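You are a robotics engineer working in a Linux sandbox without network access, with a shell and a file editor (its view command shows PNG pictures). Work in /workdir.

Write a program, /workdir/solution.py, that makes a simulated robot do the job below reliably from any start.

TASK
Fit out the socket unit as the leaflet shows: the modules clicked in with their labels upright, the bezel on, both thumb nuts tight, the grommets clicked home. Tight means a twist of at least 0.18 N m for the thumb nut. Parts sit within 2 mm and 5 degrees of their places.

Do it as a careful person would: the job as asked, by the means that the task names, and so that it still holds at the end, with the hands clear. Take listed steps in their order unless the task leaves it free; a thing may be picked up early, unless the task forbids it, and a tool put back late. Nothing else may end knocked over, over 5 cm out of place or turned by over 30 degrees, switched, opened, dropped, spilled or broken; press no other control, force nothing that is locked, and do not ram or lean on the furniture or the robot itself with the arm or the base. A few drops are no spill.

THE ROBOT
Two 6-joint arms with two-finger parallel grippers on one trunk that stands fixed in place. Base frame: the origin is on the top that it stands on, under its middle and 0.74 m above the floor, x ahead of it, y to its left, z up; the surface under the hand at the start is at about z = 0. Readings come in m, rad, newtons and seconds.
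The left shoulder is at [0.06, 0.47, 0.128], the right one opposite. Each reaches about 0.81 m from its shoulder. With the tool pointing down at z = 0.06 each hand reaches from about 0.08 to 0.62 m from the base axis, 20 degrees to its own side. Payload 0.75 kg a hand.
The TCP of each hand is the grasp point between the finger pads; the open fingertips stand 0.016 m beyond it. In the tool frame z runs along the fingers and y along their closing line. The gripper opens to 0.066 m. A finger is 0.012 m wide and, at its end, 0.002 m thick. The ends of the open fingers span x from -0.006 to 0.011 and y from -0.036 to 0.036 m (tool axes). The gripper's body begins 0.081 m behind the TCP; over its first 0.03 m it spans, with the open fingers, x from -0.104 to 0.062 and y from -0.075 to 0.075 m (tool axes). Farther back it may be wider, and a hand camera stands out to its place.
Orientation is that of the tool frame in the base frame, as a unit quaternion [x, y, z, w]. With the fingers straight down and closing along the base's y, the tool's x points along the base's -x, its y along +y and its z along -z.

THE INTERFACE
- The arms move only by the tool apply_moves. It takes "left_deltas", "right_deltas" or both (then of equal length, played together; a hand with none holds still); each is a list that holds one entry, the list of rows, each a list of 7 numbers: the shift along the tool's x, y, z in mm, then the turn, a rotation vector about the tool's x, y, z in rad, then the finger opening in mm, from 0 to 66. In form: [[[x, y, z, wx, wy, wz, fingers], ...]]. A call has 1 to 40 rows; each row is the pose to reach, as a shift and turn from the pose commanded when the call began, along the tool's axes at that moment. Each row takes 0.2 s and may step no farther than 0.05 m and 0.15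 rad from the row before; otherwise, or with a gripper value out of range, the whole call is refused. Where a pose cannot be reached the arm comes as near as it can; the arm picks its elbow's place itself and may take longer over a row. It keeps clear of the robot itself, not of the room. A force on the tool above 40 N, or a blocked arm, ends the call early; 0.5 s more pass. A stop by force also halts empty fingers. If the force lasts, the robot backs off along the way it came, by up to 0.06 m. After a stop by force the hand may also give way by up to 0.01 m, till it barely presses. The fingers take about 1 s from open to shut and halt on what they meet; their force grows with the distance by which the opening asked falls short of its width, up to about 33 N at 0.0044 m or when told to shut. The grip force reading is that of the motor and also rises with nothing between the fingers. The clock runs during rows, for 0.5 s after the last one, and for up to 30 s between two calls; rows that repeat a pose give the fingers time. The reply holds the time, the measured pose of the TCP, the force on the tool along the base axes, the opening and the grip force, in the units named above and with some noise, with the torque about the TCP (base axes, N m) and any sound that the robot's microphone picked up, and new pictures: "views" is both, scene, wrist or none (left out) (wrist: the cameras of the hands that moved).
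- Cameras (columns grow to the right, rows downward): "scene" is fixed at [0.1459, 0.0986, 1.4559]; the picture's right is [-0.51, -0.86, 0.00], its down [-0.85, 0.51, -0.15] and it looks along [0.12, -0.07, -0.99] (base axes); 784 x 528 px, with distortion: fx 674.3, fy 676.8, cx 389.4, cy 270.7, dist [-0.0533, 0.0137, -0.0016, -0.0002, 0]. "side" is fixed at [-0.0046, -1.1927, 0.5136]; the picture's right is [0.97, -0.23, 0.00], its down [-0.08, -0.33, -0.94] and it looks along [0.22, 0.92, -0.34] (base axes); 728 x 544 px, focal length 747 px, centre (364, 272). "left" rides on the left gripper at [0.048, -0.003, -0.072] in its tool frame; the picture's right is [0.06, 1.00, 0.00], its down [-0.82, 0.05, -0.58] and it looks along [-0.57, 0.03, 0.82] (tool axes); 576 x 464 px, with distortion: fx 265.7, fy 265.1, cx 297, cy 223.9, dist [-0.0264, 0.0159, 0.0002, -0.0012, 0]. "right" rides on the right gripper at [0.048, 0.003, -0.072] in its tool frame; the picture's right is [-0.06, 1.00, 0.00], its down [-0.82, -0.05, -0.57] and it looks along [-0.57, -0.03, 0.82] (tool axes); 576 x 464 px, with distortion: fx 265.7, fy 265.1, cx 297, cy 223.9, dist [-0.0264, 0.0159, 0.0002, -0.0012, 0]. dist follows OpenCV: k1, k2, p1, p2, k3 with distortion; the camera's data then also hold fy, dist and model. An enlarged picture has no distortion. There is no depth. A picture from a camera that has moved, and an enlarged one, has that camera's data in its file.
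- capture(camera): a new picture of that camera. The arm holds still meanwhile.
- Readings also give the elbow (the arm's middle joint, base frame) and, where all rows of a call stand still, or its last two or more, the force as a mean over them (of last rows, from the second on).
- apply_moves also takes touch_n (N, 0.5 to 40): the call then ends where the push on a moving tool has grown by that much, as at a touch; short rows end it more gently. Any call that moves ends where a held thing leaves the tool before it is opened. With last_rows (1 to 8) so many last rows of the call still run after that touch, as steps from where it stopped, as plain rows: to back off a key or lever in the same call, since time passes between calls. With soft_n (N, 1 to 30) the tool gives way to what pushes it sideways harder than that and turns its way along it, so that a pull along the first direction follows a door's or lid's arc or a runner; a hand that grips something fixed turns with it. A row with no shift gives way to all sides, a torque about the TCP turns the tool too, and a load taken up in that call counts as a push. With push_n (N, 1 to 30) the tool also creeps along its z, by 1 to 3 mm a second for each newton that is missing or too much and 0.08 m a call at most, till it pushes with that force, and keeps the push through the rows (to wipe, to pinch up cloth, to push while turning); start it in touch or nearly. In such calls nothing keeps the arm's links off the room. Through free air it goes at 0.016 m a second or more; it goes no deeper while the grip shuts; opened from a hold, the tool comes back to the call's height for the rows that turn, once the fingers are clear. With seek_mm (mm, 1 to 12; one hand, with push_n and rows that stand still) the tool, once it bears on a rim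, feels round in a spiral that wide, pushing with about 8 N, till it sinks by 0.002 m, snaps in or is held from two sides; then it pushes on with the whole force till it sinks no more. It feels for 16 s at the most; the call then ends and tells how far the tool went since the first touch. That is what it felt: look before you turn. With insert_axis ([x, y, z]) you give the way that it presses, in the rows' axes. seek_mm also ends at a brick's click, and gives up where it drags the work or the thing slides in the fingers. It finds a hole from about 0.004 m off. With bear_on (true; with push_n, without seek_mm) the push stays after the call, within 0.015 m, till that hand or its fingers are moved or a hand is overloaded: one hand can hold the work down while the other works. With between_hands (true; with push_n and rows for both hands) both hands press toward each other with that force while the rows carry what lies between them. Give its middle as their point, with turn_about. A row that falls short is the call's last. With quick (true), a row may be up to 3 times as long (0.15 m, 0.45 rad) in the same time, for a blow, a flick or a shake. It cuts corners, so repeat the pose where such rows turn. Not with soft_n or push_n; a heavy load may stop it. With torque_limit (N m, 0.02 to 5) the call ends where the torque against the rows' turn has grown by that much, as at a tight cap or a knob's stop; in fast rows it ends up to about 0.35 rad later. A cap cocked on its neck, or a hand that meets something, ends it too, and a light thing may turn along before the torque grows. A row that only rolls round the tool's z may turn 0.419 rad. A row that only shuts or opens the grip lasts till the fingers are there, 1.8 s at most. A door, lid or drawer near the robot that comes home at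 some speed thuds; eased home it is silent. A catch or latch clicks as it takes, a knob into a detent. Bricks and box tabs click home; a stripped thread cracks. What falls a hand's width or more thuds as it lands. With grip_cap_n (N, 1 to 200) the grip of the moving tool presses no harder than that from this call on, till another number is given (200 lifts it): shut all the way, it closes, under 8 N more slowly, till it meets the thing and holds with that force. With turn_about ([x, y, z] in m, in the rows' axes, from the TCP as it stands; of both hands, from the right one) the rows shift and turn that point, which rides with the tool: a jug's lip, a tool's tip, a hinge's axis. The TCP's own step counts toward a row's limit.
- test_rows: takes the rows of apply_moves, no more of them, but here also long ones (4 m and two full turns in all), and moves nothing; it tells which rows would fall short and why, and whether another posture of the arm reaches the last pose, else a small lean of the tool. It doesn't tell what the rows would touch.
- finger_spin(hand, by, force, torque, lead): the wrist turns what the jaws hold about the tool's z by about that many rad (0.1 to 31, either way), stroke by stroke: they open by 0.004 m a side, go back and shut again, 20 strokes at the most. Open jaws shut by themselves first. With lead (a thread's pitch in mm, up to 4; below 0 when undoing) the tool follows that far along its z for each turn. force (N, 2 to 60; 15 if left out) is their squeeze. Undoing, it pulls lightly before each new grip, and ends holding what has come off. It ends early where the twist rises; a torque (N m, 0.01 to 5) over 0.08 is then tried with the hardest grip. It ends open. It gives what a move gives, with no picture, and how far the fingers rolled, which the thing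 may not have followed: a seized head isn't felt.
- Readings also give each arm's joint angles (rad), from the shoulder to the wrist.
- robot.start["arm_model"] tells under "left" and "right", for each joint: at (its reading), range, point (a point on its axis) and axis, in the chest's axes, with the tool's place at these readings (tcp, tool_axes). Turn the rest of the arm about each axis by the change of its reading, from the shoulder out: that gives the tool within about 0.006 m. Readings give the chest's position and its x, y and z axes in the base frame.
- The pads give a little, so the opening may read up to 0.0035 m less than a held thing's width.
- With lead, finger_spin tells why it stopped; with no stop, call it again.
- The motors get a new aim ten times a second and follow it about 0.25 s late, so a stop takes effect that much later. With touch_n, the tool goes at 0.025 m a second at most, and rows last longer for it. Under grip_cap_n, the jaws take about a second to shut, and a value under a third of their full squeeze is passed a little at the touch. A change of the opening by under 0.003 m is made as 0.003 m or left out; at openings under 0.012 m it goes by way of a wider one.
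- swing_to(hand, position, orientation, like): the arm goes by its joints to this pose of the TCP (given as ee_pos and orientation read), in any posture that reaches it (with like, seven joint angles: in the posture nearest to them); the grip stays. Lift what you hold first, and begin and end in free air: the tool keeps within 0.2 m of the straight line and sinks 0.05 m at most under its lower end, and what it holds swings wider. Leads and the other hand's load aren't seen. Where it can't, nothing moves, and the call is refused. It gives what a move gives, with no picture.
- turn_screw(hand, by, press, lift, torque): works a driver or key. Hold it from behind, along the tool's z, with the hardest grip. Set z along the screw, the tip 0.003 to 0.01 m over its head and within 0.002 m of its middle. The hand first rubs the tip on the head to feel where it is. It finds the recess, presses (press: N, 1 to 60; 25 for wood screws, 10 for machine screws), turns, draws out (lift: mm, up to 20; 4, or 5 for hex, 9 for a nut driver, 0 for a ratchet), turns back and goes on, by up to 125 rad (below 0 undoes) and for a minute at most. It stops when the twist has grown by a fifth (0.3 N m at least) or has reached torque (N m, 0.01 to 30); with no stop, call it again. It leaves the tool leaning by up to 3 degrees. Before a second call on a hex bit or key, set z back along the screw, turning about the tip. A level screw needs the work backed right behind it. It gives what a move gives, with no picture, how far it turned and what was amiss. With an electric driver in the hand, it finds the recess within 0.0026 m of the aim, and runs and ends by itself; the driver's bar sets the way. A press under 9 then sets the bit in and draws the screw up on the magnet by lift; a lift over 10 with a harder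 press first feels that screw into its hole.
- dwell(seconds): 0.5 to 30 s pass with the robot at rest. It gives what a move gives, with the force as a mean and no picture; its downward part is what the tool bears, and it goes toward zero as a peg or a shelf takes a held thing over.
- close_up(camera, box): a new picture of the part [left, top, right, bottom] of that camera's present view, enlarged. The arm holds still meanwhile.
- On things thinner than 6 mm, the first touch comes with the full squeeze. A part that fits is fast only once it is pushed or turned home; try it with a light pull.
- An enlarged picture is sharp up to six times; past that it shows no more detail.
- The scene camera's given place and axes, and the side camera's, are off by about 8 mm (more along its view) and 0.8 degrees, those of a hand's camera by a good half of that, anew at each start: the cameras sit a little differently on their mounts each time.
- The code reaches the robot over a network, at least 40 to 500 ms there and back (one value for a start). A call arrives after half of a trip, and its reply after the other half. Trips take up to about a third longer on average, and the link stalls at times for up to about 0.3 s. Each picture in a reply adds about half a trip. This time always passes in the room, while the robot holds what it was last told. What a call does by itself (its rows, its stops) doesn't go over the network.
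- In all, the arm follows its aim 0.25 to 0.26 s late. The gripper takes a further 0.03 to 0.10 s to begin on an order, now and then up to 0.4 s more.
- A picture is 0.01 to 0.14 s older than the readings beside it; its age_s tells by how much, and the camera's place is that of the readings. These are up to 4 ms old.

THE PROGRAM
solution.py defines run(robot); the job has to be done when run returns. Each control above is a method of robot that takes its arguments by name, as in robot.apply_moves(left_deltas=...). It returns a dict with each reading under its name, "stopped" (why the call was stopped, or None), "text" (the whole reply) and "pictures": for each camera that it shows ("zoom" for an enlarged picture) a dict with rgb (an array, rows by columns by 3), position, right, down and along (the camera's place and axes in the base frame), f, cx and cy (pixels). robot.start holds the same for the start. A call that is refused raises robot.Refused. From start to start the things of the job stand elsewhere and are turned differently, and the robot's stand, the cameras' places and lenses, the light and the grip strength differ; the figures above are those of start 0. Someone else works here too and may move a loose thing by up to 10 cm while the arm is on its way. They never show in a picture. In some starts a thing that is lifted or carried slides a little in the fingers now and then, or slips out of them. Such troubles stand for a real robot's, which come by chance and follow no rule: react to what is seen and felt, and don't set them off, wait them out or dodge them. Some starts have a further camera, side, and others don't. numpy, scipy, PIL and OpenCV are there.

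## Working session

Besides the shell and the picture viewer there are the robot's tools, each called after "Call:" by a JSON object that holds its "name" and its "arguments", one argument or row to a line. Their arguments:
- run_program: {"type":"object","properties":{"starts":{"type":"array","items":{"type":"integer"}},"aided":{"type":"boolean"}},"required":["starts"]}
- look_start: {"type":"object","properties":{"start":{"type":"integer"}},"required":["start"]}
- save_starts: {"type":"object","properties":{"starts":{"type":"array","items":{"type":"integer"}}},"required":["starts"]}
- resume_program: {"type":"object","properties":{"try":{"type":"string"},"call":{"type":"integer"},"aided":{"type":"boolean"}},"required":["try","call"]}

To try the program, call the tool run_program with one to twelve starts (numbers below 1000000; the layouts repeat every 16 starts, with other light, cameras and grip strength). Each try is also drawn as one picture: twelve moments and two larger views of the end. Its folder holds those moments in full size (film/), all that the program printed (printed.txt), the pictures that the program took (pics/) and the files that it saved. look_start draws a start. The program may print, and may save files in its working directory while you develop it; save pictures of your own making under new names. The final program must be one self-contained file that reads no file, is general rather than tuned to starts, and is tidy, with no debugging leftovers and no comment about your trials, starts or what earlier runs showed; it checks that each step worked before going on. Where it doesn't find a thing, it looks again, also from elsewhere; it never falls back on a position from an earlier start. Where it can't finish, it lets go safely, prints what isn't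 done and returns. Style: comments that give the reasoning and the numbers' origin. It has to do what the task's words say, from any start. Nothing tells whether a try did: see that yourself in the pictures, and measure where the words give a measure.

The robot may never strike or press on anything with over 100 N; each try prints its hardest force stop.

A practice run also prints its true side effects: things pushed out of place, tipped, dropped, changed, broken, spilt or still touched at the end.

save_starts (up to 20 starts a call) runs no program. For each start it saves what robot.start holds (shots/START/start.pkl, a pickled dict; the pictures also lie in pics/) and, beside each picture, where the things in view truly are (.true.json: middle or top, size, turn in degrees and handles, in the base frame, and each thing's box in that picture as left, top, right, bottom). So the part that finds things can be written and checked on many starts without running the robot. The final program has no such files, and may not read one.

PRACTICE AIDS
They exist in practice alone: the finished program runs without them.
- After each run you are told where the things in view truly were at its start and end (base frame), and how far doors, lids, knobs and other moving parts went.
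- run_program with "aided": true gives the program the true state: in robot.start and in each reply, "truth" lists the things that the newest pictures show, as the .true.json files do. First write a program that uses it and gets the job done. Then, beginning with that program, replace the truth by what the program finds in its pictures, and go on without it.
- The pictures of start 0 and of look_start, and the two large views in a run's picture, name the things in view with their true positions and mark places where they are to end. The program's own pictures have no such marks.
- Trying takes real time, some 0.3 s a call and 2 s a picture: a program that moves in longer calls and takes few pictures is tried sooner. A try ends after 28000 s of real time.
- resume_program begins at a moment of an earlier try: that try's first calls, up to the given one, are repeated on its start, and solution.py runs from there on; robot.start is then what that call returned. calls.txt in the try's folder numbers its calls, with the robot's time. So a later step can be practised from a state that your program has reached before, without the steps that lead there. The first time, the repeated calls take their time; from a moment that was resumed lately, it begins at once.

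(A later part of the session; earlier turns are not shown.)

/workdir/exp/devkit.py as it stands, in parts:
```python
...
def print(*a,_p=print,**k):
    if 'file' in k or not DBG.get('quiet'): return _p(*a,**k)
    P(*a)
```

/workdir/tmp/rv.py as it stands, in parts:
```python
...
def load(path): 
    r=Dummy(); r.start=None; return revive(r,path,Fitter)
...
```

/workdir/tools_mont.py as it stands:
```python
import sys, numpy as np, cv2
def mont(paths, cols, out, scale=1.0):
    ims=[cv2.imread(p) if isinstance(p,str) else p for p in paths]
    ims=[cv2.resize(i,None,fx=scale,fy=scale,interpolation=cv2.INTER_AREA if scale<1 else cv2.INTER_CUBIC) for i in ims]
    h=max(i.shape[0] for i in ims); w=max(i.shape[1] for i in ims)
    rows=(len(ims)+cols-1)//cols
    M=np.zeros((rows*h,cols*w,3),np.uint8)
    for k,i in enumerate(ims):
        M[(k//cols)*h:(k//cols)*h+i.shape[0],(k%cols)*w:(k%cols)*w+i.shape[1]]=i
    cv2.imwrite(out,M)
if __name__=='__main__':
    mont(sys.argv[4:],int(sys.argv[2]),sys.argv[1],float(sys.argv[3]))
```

```bash
cd /workdir; cat runs/028_start16/out.txt | cut -c1-260
```

```text
    1 measure_housing housing 0.71 [0.24 0.18 0.19 0.24 0.1  0.18]
    2 proud 0.83 [ 0.78 -0.3   0.29 -0.11  0.27  0.15]
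    3 proud 0.82 [ 0.77 -0.3  -4.69 -0.1   0.27  0.15]
    4 proud 0.82 [  0.84  -0.29 -10.74  -0.15   0.31   0.15]
   proud [0.83 0.29 0.82 0.31 0.82 0.26]
   bezel 0.0003
    5 measure_housing housing 0.70 [ 0.02  0.03  0.16 -0.    0.02 -0.01]
    6 proud 0.83 [ 0.64 -0.16  0.18 -0.14  0.31  0.15]
    7 proud 0.83 [ 0.63 -0.16 -4.8  -0.12  0.3   0.15]
    8 proud 0.83 [  0.68  -0.13 -10.84  -0.19   0.33   0.14]
   proud [0.83 0.18 0.83 0.2  0.83 0.16]
== bezel True 1373.0 1378.7 6.4775
    9 measure first thumb nut 0.79 [-0.41 -0.38  1.62  0.14 -0.01  0.  ]
   face first thumb nut 0.0 1.0
   grip 0.0269 0.028
    10 inspect 0.81 [ 0.91  0.74  2.28 -0.01  0.27 -0.  ]
first thumb nut right 0 0 1 None
    11 inspect 0.73 [ 0.18  0.25 -0.56  0.22  0.07  0.  ]
    12 measure_housing housing 0.72 [ 0.07 -0.57  0.26 -0.69  0.38 -0.32]
    13 inspect 0.71 [-0.05 -0.14  0.32 -0.22  0.01 -0.  ]
    14 sight 0.67 [-0.01  0.1  -0.28  0.03 -0.25  0.2 ]
   lined 0.024 0.0013
    15 inspect 0.71 [-0.09 -0.07  0.27 -0.28  0.   -0.  ]
    16 sight 0.66 [-0.11 -0.02 -0.03  0.06 -0.16  0.01]
   lined 0.014 0.0006
   lower 0.012 [-0.5  -0.16 11.82  0.03 -0.12 -3.65] [ 7.1 11.6 -1.8]
   seek [-0.79 -1.73  3.56] [-2.5 -2.4  8.4] the right tool went since the first touch: [-0.0004, -0.0007, -0.0012]
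    17 inspect 0.83 [ 0.18  0.09  1.08 -3.46  2.95  0.06]
   in 5.0289
Trying anew: the right arm fell short of its goal.
    18 measure_housing housing 0.73 [ 0.2   0.89  0.35  0.49 -0.08 -0.17]
    19 proud 0.75 [-0.66 -0.36  5.07 -0.39  0.6   0.  ]
    20 proud 0.75 [-0.68 -0.38  0.16 -0.4   0.62  0.  ]
    21 proud 0.74 [-0.69 -0.39 -5.79 -0.38  0.62  0.01]
   proud [0.75 5.07 0.75 5.16 0.74 5.21]
   twists [0.   0.1  0.1  0.01 0.04 0.09 0.04 0.05]
   stroke [ 0.1   0.43 -0.52] [ 0.   1.5 -0.5] 0.0251 0.003 2.7918 -2.8 2.8 
   stroke [ 0.09  0.04 -0.52] [-0.3  0.1  0. ] 0.0251 0.0314 2.7971 -2.8 2.8 
   stroke [ 0.29  0.55 -0.41] [1.2 2.2 0.3] 0.0251 0.0488 2.7898 -2.8 2.8 
   stroke [ 0.18  0.04 -0.32] [-0.6 -1.6 -0.2] 0.0251 0.0592 2.7882 -2.8 2.8 
   stroke [ 0.29  0.42 -0.33] [-2.2 -4.2 -1.1] 0.0251 0.0184 2.7872 -2.8 2.8 
   stroke [ 0.29  0.22 -0.23] [-1.2 -2.7 -0.7] 0.0251 0.0598 2.787 -2.8 2.8 
   stroke [-0.91  0.32 -0.31] [-0.3  0.2  2.9] 0.025 -0.1864 2.1915 -2.8 2.8 stopped in row 14 (right hand): the torque grew by the amount asked; the commanded pose is now the measured one
   twists [0.   0.04 0.13 0.03 0.06 0.1  0.17 0.15 0.21 0.2  0.26 0.28 0.32]
   stroke [ 2.15 -0.89 -0.34] [ 0.8 -0.6  0.1] 0.025 0.3208 -2.3893 -2.8 2.8 
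    22 measure_housing housing 0.71 [ 0.36 -0.5   0.16 -0.19  0.13  0.05]
    23 proud 0.72 [-0.75 -0.42 -1.   -0.2   0.44 -0.  ]
    24 proud 0.72 [-0.76 -0.44 -5.91 -0.22  0.47 -0.  ]
    25 proud 0.72 [ -0.78  -0.46 -11.8   -0.25   0.5   -0.  ]
   proud [ 0.72 -1.    0.72 -0.91  0.72 -0.8 ]
== first thumb nut True 1373.0 1552.8 142.0766
    26 undisturbed housing 0.58 [-0.4   0.06  0.25  0.26 -0.18  0.07]
    27 measure second thumb nut 0.78 [-0.37  0.58  1.48 -0.17 -0.18  8.01]
   face second thumb nut 0.0 1.0
   grip 0.025 0.028
    28 inspect 0.81 [-0.13  0.21  0.02 -0.62  0.18 -0.  ]
second thumb nut right 0 0 0 None
    29 inspect 0.69 [ 0.05  0.24 -0.43  0.06 -0.07  0.  ]
    30 measure_housing housing 0.72 [ 0.05  0.56 -1.38  0.21 -0.29 -0.05]
    31 inspect 0.73 [-0.05 -0.23  0.43 -0.15  0.07 -0.  ]
    32 sight 0.75 [-0.19  0.11  0.26 -0.05 -0.08 -0.14]
   lined 0.024 0.0002
    33 inspect 0.73 [-0.01  0.04 -0.08 -0.37  0.11 -0.01]
    34 sight 0.75 [ 0.08 -0.35  0.09 -0.1   0.01 -0.  ]
   lined 0.014 0.0007
   lower 0.012 [ 0.01 -0.79 11.26 -0.67  0.23 -6.84] [ 2.5 16.9 -0.7]
   seek [-0.8  -1.49  5.66] [ 2.3 13.6 12.1] the right tool went since the first touch: [-0.0002, -0.0004, -0.0007]
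    35 inspect 0.83 [ 0.1   0.03  0.59 -4.73  1.55 -0.07]
   in 6.6044
Trying anew: the right arm fell short of its goal.
    36 measure_housing housing 0.68 [ 0.71  0.07 -1.39 -0.17  0.58  0.39]
    37 proud 0.75 [-0.29  0.02  7.59  0.11  0.06  0.  ]
    38 proud 0.75 [-0.29  0.03  2.67  0.11  0.08  0.  ]
    39 proud 0.75 [-0.3   0.06 -3.23  0.12  0.11  0.  ]
   proud [0.75 7.59 0.75 7.67 0.75 7.77]
   twists [ 0.    0.03 -0.01  0.02 -0.01]
   stroke [-0.6  -0.16 -1.49] [ 0.1 -3.9 -0.6] 0.0251 0.0328 1.1906 -2.8 1.2 
   stroke [-1.4  -0.37 -1.37] [ 1.4 -4.1  0.6] 0.0251 0.0226 1.1914 -2.8 1.2 
   stroke [-1.12 -0.36 -1.49] [ 1.  -4.3  0.6] 0.0251 0.0336 1.1874 -2.8 1.2 
   stroke [-1.42 -0.66 -1.39] [-0.8 -0.3  0.6] 0.025 0.0829 1.1865 -2.8 1.2 
   stroke [-1.21 -0.66 -1.39] [-1.6 -0.7 -0.4] 0.0251 0.0164 1.187 -2.8 1.2 
   stroke [-1.01 -0.46 -1.59] [ 1.5 -6.9  0.2] 0.0251 0.0407 1.1915 -2.8 1.2 
   stroke [-0.8  -0.28 -1.57] [ 1.5 -4.2 -0.1] 0.0251 0.0819 1.1839 -2.8 1.2 
   stroke [-1.42 -0.74 -1.91] [-0.6  1.9 -0.1] 0.0251 0.0544 1.1884 -2.8 1.2 
   stroke [-1.21 -0.36 -1.79] [ 0.7 -5.9  0.4] 0.0251 0.0254 1.1911 -2.8 1.2 
   stroke [-0.69  0.14 -1.98] [ 2.  -3.7 -0.2] 0.0254 -0.5678 -0.0321 -2.8 1.2 stopped in row 9 (left hand): the torque grew by the amount asked; the commanded pose is now the measured one
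   twists [0.   0.3  0.41]
   stroke [-0.56  0.46 -1.21] [-0.6 -1.7  0.3] 0.0266 0.4145 -2.8447 -2.8 1.2 
    40 measure_housing housing 0.66 [ 0.05  0.27  0.28  0.04 -0.21 -0.09]
    41 proud 0.73 [-0.23  0.11  1.55  0.06  0.43 -0.  ]
    42 proud 0.74 [-0.24  0.13 -3.37  0.07  0.45 -0.  ]
    43 proud 0.74 [-0.25  0.16 -9.27  0.08  0.48 -0.  ]
   proud [0.73 1.55 0.74 1.63 0.74 1.73]
== second thumb nut True 1753.4 1626.0 288.0765
    44 measure first grommet 0.82 [ 0.51 -0.37 -0.37 -0.18  0.09  0.02]
   face first grommet 0.0 1.0
   grip 0.0318 0.0339
    45 inspect 0.76 [ 0.27  0.77  0.6  -0.13 -0.21 -0.  ]
first grommet right 0 -22 0 None
    46 inspect 0.69 [ 0.1   0.52 -0.46 -0.05 -0.26  0.  ]
    47 measure_housing housing 0.66 [-1.5   3.41 -0.16  0.91  0.42  1.68]
    48 inspect 0.71 [-0.09 -0.46  0.4  -0.12  0.27  0.  ]
    49 sight 0.50 [ 0.67 -3.35  1.75 -0.07  0.39 -1.05]
    50 inspect 0.71 [ 0.01 -0.05  0.01 -0.05  0.01  0.  ]
    51 sight 0.51 [-0.03  0.1   0.02 -0.04 -0.01 -0.08]
   lined 0.033 0.001
    52 inspect 0.72 [-0.03 -0.15  0.13 -0.17  0.02  0.  ]
    53 sight 0.54 [ 0.01  0.31 -0.2  -0.01 -0.04  0.05]
   lined 0.023 0.0004
   lower 0.012 [-0.01 -0.51 12.76  3.36 -2.59 -1.2 ] [0.8 1.5 4.4]
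   lower 0.011 [-0.53 -0.87 10.82 -0.43  1.77  1.12] [-5.  -6.  -0.4]
    54 inspect 0.62 [ 0.03  0.11 -0.11  0.37  0.04 -0.  ]
   in 10.8213
    55 measure_housing housing 0.76 [ 0.58 -0.47  0.82 -0.49 -0.42 -0.55]
    56 proud 0.75 [-0.82  0.94  1.16 -0.15  0.42 -0.01]
    57 proud 0.75 [-0.82  0.93 -3.78 -0.19  0.43 -0.  ]
    58 proud 0.75 [-0.83  0.91 -9.71 -0.23  0.43 -0.  ]
   proud [0.75 1.16 0.75 1.22 0.75 1.29]
   lower -0.0017 [0.45 0.49 1.37 0.27 2.06 5.12] [-0.2 -0.9 12.3]
   press right 13 [-0.14 -0.55  0.82 -1.9  -2.16  4.84] [-1.2 -2.1 16.1] 
   press right 16 [-0.04 -0.13  0.05 -1.47  0.69  4.89] [ 2.8  3.3 23.2] heard: snap
   press right 19 [-0.12 -0.06  0.02 -1.95 -2.21  4.77] [ 2.4  2.6 28.5] 
    59 measure_housing housing 0.74 [-0.3   0.35 -0.45 -0.24 -0.01  0.16]
    60 proud 0.73 [-0.55  0.03 -0.15  0.33  0.44 -0.01]
    61 proud 0.73 [-0.56  0.   -5.05  0.23  0.48 -0.01]
    62 proud 0.73 [ -0.57  -0.03 -10.94   0.1    0.5   -0.01]
   proud [ 0.73 -0.15  0.73 -0.05  0.73  0.06]
== first grommet True 1766.3 1830.5 335.474
    63 undisturbed housing 0.57 [-0.07  0.04 -0.04  0.31 -0.48 -0.39]
    64 measure second grommet 0.83 [ 0.   -0.04 -1.76  0.07 -0.11 -8.02]
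   face second grommet 0.0 1.0
   grip 0.0322 0.0339
    65 inspect 0.80 [-0.58  0.46  0.73 -0.17  0.32  0.  ]
second grommet left 0 0 1 None
    66 inspect 0.68 [ 0.1  -0.21 -0.51  0.34  0.32  0.  ]
    67 measure_housing housing 0.78 [ 0.66  0.   -1.03  0.36 -0.34 -0.19]
    68 inspect 0.73 [-0.06  0.15  0.37 -0.09  0.15  0.  ]
    69 sight 0.66 [-0.07 -0.03 -0.09 -0.17  0.16  0.02]
   lined 0.033 0.0002
    70 inspect 0.74 [ 0.02 -0.05 -0.12 -0.04  0.19 -0.  ]
    71 sight 0.64 [ 0.24 -0.11  0.1   0.1  -0.08 -0.04]
   lined 0.023 0.0005
   lower 0.012 [ 0.51  1.46 12.72 -6.35 -2.19  2.49] [-0.1 -3.3  4.1]
   lower 0.011 [ 0.64  1.38 11.39  3.42  0.68 -1.56] [-1.1 10.7 -1.3]
    72 inspect 0.73 [-0.    0.01 -0.01 -0.91 -0.66 -0.02]
   in 11.6597
    73 measure_housing housing 0.72 [-0.14  0.38 -0.39 -0.02 -0.33 -0.12]
    74 proud 0.77 [ 0.39  0.24  2.95 -0.42  0.54 -0.  ]
    75 proud 0.77 [ 0.38  0.25 -1.96 -0.32  0.46 -0.  ]
    76 proud 0.77 [ 0.37  0.27 -7.88 -0.28  0.47  0.  ]
   proud [0.77 2.95 0.77 3.04 0.77 3.12]
   lower 0.0001 [ 0.7  -0.79  3.48 -0.41 -0.09  0.68] [-0.1 -3.7 13.3]
   press left 13 [ 0.39 -0.39  3.28 -3.23 -0.48  0.47] [ 0.6 -6.6 18.7] 
   press left 16 [-0.09  0.34  2.56 -0.89  2.79  2.11] [ 1.  -8.7 22.7] heard: snap
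   press left 19 [ 0.    0.35  2.55 -2.46  3.98  2.05] [ 0.6 -7.5 24.5] 
    77 measure_housing housing 0.73 [ 0.03 -0.36  0.1  -0.12 -0.44 -0.2 ]
    78 proud 0.77 [ 0.03  0.04  2.31 -0.31  0.81 -0.  ]
    79 proud 0.77 [ 0.02  0.05 -2.63 -0.28  0.82 -0.  ]
    80 proud 0.77 [ 0.02  0.07 -8.55 -0.24  0.83 -0.  ]
   proud [0.77 2.31 0.77 2.37 0.77 2.45]
    81 measure_housing housing 0.73 [-0.09  0.07 -0.03  0.06  0.16  0.04]
    82 proud 0.77 [-0.01  0.17  2.08 -0.41  0.79 -0.  ]
    83 proud 0.78 [-0.03  0.19 -2.85 -0.37  0.77 -0.  ]
    84 proud 0.77 [-0.03  0.2  -8.79 -0.33  0.82 -0.  ]
   proud [0.77 2.08 0.78 2.15 0.77 2.21]
   lower -0.0008 [ 0.77 -0.71  3.22 -0.4   3.1   0.58] [ 1.  -2.5 13.6]
   press left 13 [ 0.95 -0.6   3.11 -4.73  3.93 -0.78] [ 0.7 -7.4 18.7] 
   press left 16 [ 0.96 -0.59  3.1  -3.6   5.51  2.08] [  3.  -10.1  23.7] 
   press left 19 [ 0.96 -0.49  3.   -3.6   5.52  2.06] [  2.6 -12.1  27.6] 
   press left 22 [ 0.95 -0.48  2.99 -5.26  6.7   4.77] [ 1.1  0.4 25.4] 
   press left 25 [ 0.96 -0.5   3.02 -4.9   3.91  4.76] [ 1.8 -1.4 30.6] 
   press left 28 [ 0.96 -0.4   3.02 -4.9   3.91  4.75] [-0.3  1.3 33.2] 
   press left 31 [ 0.96 -0.4   2.92 -4.9   3.91  4.73] [ 0.7 -1.6 36.1] 
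    85 measure_housing housing 0.72 [ 0.1  -0.03  0.13  0.02  0.09  0.06]
    86 proud 0.78 [ 0.07  0.39  1.83 -0.37  0.6  -0.  ]
    87 proud 0.78 [ 0.06  0.4  -3.11 -0.34  0.61 -0.  ]
    88 proud 0.78 [ 0.05  0.42 -9.03 -0.3   0.62  0.  ]
   proud [0.78 1.83 0.78 1.89 0.78 1.97]
    89 measure_housing housing 0.71 [ 0.09  0.07 -0.02 -0.07  0.05 -0.01]
    90 proud 0.77 [ 0.02  0.22  1.93 -0.34  0.61 -0.  ]
    91 proud 0.77 [ 0.01  0.23 -3.01 -0.31  0.62  0.  ]
    92 proud 0.77 [ 0.01  0.24 -8.94 -0.27  0.64  0.  ]
   proud [0.77 1.93 0.77 1.99 0.77 2.06]
   lower -0.0009 [-0.95  0.42  2.74 -2.49  0.39 -0.55] [ 1.  -3.3 15.3]
   press left 13 [-0.85  0.45  2.6  -1.6   4.82 -1.6 ] [-0.1 -2.3 19.9] 
   press left 16 [-0.75  0.54  2.51 -2.89  3.21  1.08] [-0.1 -6.1 24.3] 
   press left 19 [-0.75  0.53  2.52 -1.31  2.01  1.15] [ 0.2 -3.1 27.6] 
   press left 22 [-0.75  0.56  2.49 -3.26  6.01  1.09] [ 1.3 -6.3 32.2] 
   press left 25 [-0.75  0.56  2.49 -3.34  5.99  3.87] [ 1.2 -9.6 38.4] 
    93 measure_housing housing 0.73 [-0.21 -0.03 -0.3  -0.01 -0.07 -0.01]
    94 proud 0.77 [ 0.2   0.07  2.28 -0.34  0.6  -0.01]
    95 proud 0.77 [ 0.2   0.09 -2.66 -0.3   0.62 -0.  ]
    96 proud 0.77 [ 0.19  0.1  -8.59 -0.26  0.64 -0.  ]
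   proud [0.77 2.28 0.77 2.34 0.77 2.41]
    97 measure_housing housing 0.74 [ 0.07 -0.03  0.2   0.01 -0.06 -0.06]
    98 proud 0.77 [ 0.01  0.05  2.09 -0.33  0.69 -0.  ]
    99 proud 0.77 [ 0.    0.06 -2.86 -0.3   0.71 -0.  ]
    100 proud 0.77 [-0.    0.07 -8.78 -0.26  0.72  0.  ]
   proud [0.77 2.09 0.77 2.14 0.77 2.22]
   lower -0.0008 [-0.4  -0.75  3.19 -2.04 -0.1   0.68] [ 1.1 -3.8 13.7]
   press left 13 [-0.22 -0.54  3.08 -6.46  0.72  2.09] [ 1.   0.5 15.1] 
   press left 16 [-0.32 -0.63  3.07 -8.05  1.92  2.04] [  1.8 -10.2  23.5] 
   press left 19 [-0.22 -0.52  2.95 -6.91  3.51  4.87] [ 1.  -1.9 23.3] 
   press left 22 [-0.12 -0.52  2.95 -6.9   3.51  4.87] [ 1.2 -5.4 26.8] 
   press left 25 [-0.12 -0.52  2.95 -6.9   3.51  4.87] [ 1.2 -2.2 30.9] 
   press left 28 [-0.12 -0.42  2.95 -6.95  3.52  6.51] [ 1.2 -5.3 33.2] 
   press left 31 [-0.12 -0.42  2.85 -6.95  3.53  6.5 ] [  2.  -10.1  38.6] 
    101 measure_housing housing 0.74 [ 0.04  0.02  0.09  0.1  -0.07  0.02]
    102 proud 0.77 [ 0.16  0.27  2.2  -0.42  0.77 -0.  ]
    103 proud 0.77 [ 0.15  0.28 -2.74 -0.38  0.79 -0.  ]
    104 proud 0.77 [ 0.14  0.3  -8.66 -0.34  0.79 -0.  ]
   proud [0.77 2.2  0.77 2.26 0.77 2.34]
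    105 measure_housing housing 0.72 [ 0.05  0.05 -0.27 -0.05  0.12 -0.  ]
    106 proud 0.77 [ 0.05  0.19  2.05 -0.33  0.7  -0.  ]
    107 proud 0.77 [ 0.04  0.2  -2.89 -0.3   0.71 -0.  ]
    108 proud 0.77 [ 0.03  0.22 -8.82 -0.26  0.74  0.  ]
   proud [0.77 2.05 0.77 2.11 0.77 2.18]
   lower -0.0008 [ 0.1   0.08  3.29 -3.64  4.64  2.02] [-1.2  8.3  8.2]
   press left 13 [ 0.11  0.07  3.2  -2.06  3.44  2.07] [ 0.2 -1.2 18.5] 
   press left 16 [ 0.11  0.09  3.18 -2.51  6.22  4.86] [ 0.5  0.4 21. ] 
   press left 19 [ 0.2   0.09  3.08 -2.5   6.23  4.85] [ 0.8 -2.5 25.2] 
   press left 22 [ 0.1   0.09  3.08 -2.59  6.21  7.62] [ 0.7 -4.2 28. ] 
   press left 25 [ 0.1   0.09  3.08 -2.59  6.21  7.62] [ 1.6 -1.2 33. ] 
   press left 28 [ 0.1   0.09  2.98 -2.59  6.21  7.61] [ 1.3 -5.7 37.3] 
    109 measure_housing housing 0.73 [0.02 0.09 0.11 0.01 0.09 0.02]
    110 proud 0.77 [-0.08  0.29  1.91 -0.36  0.59 -0.  ]
    111 proud 0.77 [-0.09  0.31 -3.04 -0.32  0.6  -0.  ]
    112 proud 0.77 [-0.1   0.32 -8.96 -0.29  0.61  0.  ]
   proud [0.77 1.91 0.77 1.96 0.77 2.04]
    113 measure_housing housing 0.72 [-0.19  0.05 -0.01 -0.08 -0.03 -0.03]
    114 proud 0.78 [ 0.1   0.1   1.98 -0.28  0.59 -0.  ]
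    115 proud 0.77 [ 0.1   0.11 -2.97 -0.26  0.64  0.  ]
    116 proud 0.77 [ 0.09  0.13 -8.9  -0.22  0.66  0.  ]
   proud [0.78 1.98 0.77 2.03 0.77 2.1 ]
   lower -0.001 [-0.87  0.19  2.84 -2.48  3.6   0.48] [-0.2 -1.9 15. ]
   press left 13 [-0.77  0.2   2.83 -4.03  4.83 -0.71] [-1.2  0.7 19.9] 
   press left 16 [-0.77  0.2   2.73 -4.03  4.83 -0.72] [-0.5  1.7 23. ] 
   press left 19 [-0.77  0.29  2.74 -2.52  3.62  2.11] [ 0.1 -2.9 27.4] 
   press left 22 [-0.77  0.19  2.74 -2.53  3.62  2.12] [ 0.5 -6.7 32.8] 
   press left 25 [-0.87  0.29  2.74 -2.53  3.62  2.11] [-0.4 -2.8 34. ] 
Trying anew: the left arm was stopped: stopped in row 5 (left hand): the force on the tool passed its limit at 40 N (the readings are from after the stop); the commanded pose is now the measured one.
    117 measure_housing housing 0.73 [ 0.07 -0.12  0.06  0.06  0.04  0.08]
    118 proud 0.77 [ 0.19  0.1   2.02 -0.39  0.57 -0.  ]
    119 proud 0.77 [ 0.18  0.11 -2.91 -0.36  0.58 -0.  ]
    120 proud 0.77 [ 0.17  0.13 -8.84 -0.33  0.59 -0.  ]
   proud [0.77 2.02 0.77 2.09 0.77 2.16]
   lower -0.0008 [ -0.46  -1.35   2.9  -11.5   -1.11  -2.28] [ 0.8 -5.1 13.1]
   press left 13 [ -0.35  -1.22   2.76 -10.72   3.28   0.56] [-0.2  2.5 16.2] stops so far: 1, the hardest at 40 N
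   press left 16 [ -0.35  -1.24   2.79 -10.35   0.48   0.55] [-1.   4.9 18.5] stops so far: 1, the hardest at 40 N
   press left 19 [-0.45 -1.23  2.67 -9.14  2.08  0.61] [-0.4  2.7 22.5] stops so far: 1, the hardest at 40 N
   press left 22 [-0.44 -1.24  2.69 -7.64  0.87  3.46] [ 0.  -0.7 26.1] stops so far: 1, the hardest at 40 N
   press left 25 [-0.44 -1.24  2.69 -7.69  0.89  5.11] [ 0.9 -2.3 31.2] stops so far: 1, the hardest at 40 N
   press left 28 [-0.54 -1.24  2.69 -7.7   0.89  5.11] [-0.1  0.3 34.1] stops so far: 1, the hardest at 40 N
Trying anew: the left arm was stopped: stopped in row 5 (left hand): the force on the tool passed its limit at 41 N (the readings are from after the stop); the commanded pose is now the measured one.
    121 measure_housing housing 0.73 [0.17 0.15 0.36 0.02 0.23 0.12]
    122 proud 0.78 [ 0.05  0.53  0.97 -0.38  0.39 -0.01]
    123 proud 0.77 [ 0.05  0.54 -3.96 -0.36  0.49 -0.  ]
    124 proud 0.78 [ 0.03  0.56 -9.86 -0.31  0.44  0.  ]
   proud [0.78 0.97 0.77 1.04 0.78 1.14]
   lower -0.0019 [ 0.58 -0.28  2.11 -3.68 -1.2  -2.86] [ 0.6 -3.1 13.4]
   press left 13 [ 0.58 -0.28  2.01 -3.68 -1.2  -2.87] [ 1.4  0.5 16.8] stops so far: 2, the hardest at 41 N
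   press left 16 [ 0.68 -0.26  1.89 -4.09  1.61 -1.22] [ 0.6 -4.3 24.3] stops so far: 2, the hardest at 41 N
   press left 19 [ 0.68 -0.16  1.89 -4.17  1.6   1.55] [ 0.3 -2.1 27.9] stops so far: 2, the hardest at 41 N
   press left 22 [ 0.68 -0.16  1.89 -4.17  1.6   1.55] [ 2.3 -4.8 33.1] stops so far: 2, the hardest at 41 N
   press left 25 [ 0.68 -0.16  1.89 -4.21  1.62  3.2 ] [ 2.2 -8.5 36.5] stops so far: 2, the hardest at 41 N
    125 measure_housing housing 0.74 [-0.21  0.07 -0.16  0.05  0.25  0.07]
    126 proud 0.77 [ 0.2   0.33  0.99 -0.4   0.27 -0.01]
    127 proud 0.77 [ 0.19  0.34 -3.93 -0.39  0.35 -0.  ]
    128 proud 0.77 [ 0.18  0.36 -9.86 -0.35  0.36 -0.  ]
   proud [0.77 0.99 0.77 1.07 0.77 1.14]
== second grommet True 2051.1 1841.1 531.3922
```

```bash
cd /workdir; R=runs/028_start16; python tools_mont.py tmp/m.png 4 1.0 $R/dbg017.jpg $R/dbg035.jpg $R/dbg047.jpg $R/dbg049.jpg $R/dbg053.jpg $R/dbg055.jpg $R/dbg077.jpg $R/dbg078.jpg; python - <<'E'
import pickle,numpy as np
np.set_printoptions(precision=4,suppress=True,linewidth=200)
L=pickle.load(open('runs/028_start16/log.pkl','rb'))
i=[j for j,e in enumerate(L) if 'seek_mm' in e[1]]
for j in i:
  for n,k,r,dt in L[j-1:j+7]:
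    if 'right_ee_pos' in r: print(n,np.array(k['right_deltas'][0])[-1] if 'right_deltas' in k else k,r['right_ee_pos'],r['right_joint angles'],r['right_contact_force'],r['stopped'])
E
```

```text
apply_moves [ -1.7042  -0.4556 -10.5642  -0.007   -0.035   -0.0006   0.    ] [0.2999, -0.0802, 0.0831] [1.042, 0.379, 0.0, 1.541, -0.056, 1.175, 0.185] [7.1, 11.6, -1.8] None
apply_moves [0. 0. 0. 0. 0. 0. 0.] [0.2992, -0.0817, 0.0754] [1.038, 0.342, 0.0, 1.63, -0.051, 1.054, 0.26] [-2.5, -2.4, 8.4] None
apply_moves [ 0.  0.  0.  0.  0.  0. 36.] [0.2996, -0.0847, 0.0697] [1.035, 0.354, 0.0, 1.63, -0.052, 1.061, 0.248] [0.1, 1.5, 3.7] None
apply_moves [ -3.683    0.5961 -30.8118  -0.0079  -0.0871  -0.0009  36.    ] [0.298, -0.0894, 0.0854] [1.038, 0.291, 0.0, 1.674, -0.068, 1.033, 0.26] [-0.4, 1.9, -5.2] None
swing_to {'hand': 'right', 'position': [0.3011164145689955, -0.08604601281146954, 0.09548953250393957], 'orientation': [-0.3910245394394954, 0.9159526920780736, 0.02703579269373723, 0.08602058674806481], 'like': [1.0355470688389614, 0.2756359612081994, 0.0, 1.6638170674602222, -0.06737174300382015, 1.0319661245433713, 0.2582288782962959]} [0.2981, -0.0892, 0.0856] [1.038, 0.291, 0.0, 1.674, -0.068, 1.031, 0.26] [-2.6, -4.2, -2.9] None
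apply_moves [-10.4173  -1.2443 -53.1351  -0.0028  -0.0205   0.0054  36.    ] [0.2992, -0.0887, 0.1309] [1.037, 0.246, 0.0, 1.583, -0.063, 1.166, 0.248] [-0.4, 0.4, -6.2] None
apply_moves [-9.6226  5.6372 -8.5905  0.0189  0.1323 -0.0687 38.    ] [0.3027, -0.0792, 0.1522] [1.038, 0.333, 0.0, 1.372, -0.058, 1.396, 0.183] [-6.1, -9.5, -3.4] None
apply_moves [ 0.6009  0.488  -4.2369  0.0037 -0.0172  0.0056  0.    ] [0.1442, 0.0493, 0.0828] [1.433, 0.606, 0.0, 1.162, -0.061, 1.312, 0.063] [2.5, 16.9, -0.7] None
apply_moves [0. 0. 0. 0. 0. 0. 0.] [0.143, 0.0485, 0.0778] [1.433, 0.555, 0.0, 1.271, -0.061, 1.185, 0.068] [2.3, 13.6, 12.1] None
apply_moves [ 0.  0.  0.  0.  0.  0. 36.] [0.1426, 0.0441, 0.0708] [1.433, 0.562, 0.0, 1.281, -0.059, 1.19, 0.068] [-0.4, 0.8, 2.7] None
apply_moves [ -3.9656  -0.786  -32.9472   0.0071  -0.098   -0.0065  36.    ] [0.1417, 0.0406, 0.0853] [1.438, 0.497, 0.0, 1.347, -0.073, 1.134, 0.072] [1.0, 4.0, -3.6] None
swing_to {'hand': 'right', 'position': [0.14196325942328492, 0.04354389770090439, 0.0992945529438824], 'orientation': [-0.6361795439108955, 0.7646801528602895, 0.041233335713947494, 0.09401948604832042], 'like': [1.4380446179708701, 0.47331399883621433, 0.0, 1.3418740152610038, -0.07332891481285354, 1.1326148873181876, 0.07486458788480434]} [0.1419, 0.0405, 0.0864] [1.438, 0.496, 0.0, 1.347, -0.075, 1.134, 0.072] [-0.2, 1.7, -1.0] None
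apply_moves [-10.9762  -3.5803 -54.831    0.0012  -0.0218   0.001   36.    ] [0.1416, 0.0396, 0.1322] [1.438, 0.456, 0.0, 1.257, -0.073, 1.262, 0.063] [0.3, 0.9, -5.4] None
apply_moves [ 198.1166 -225.3356 -158.4461    0.1073    0.1184    0.6888   36.    ] [0.3164, -0.2188, 0.2726] [0.808, -0.065, 0.0, 1.503, -0.059, 1.597, 0.112] [6.0, 7.0, 2.9] None
```

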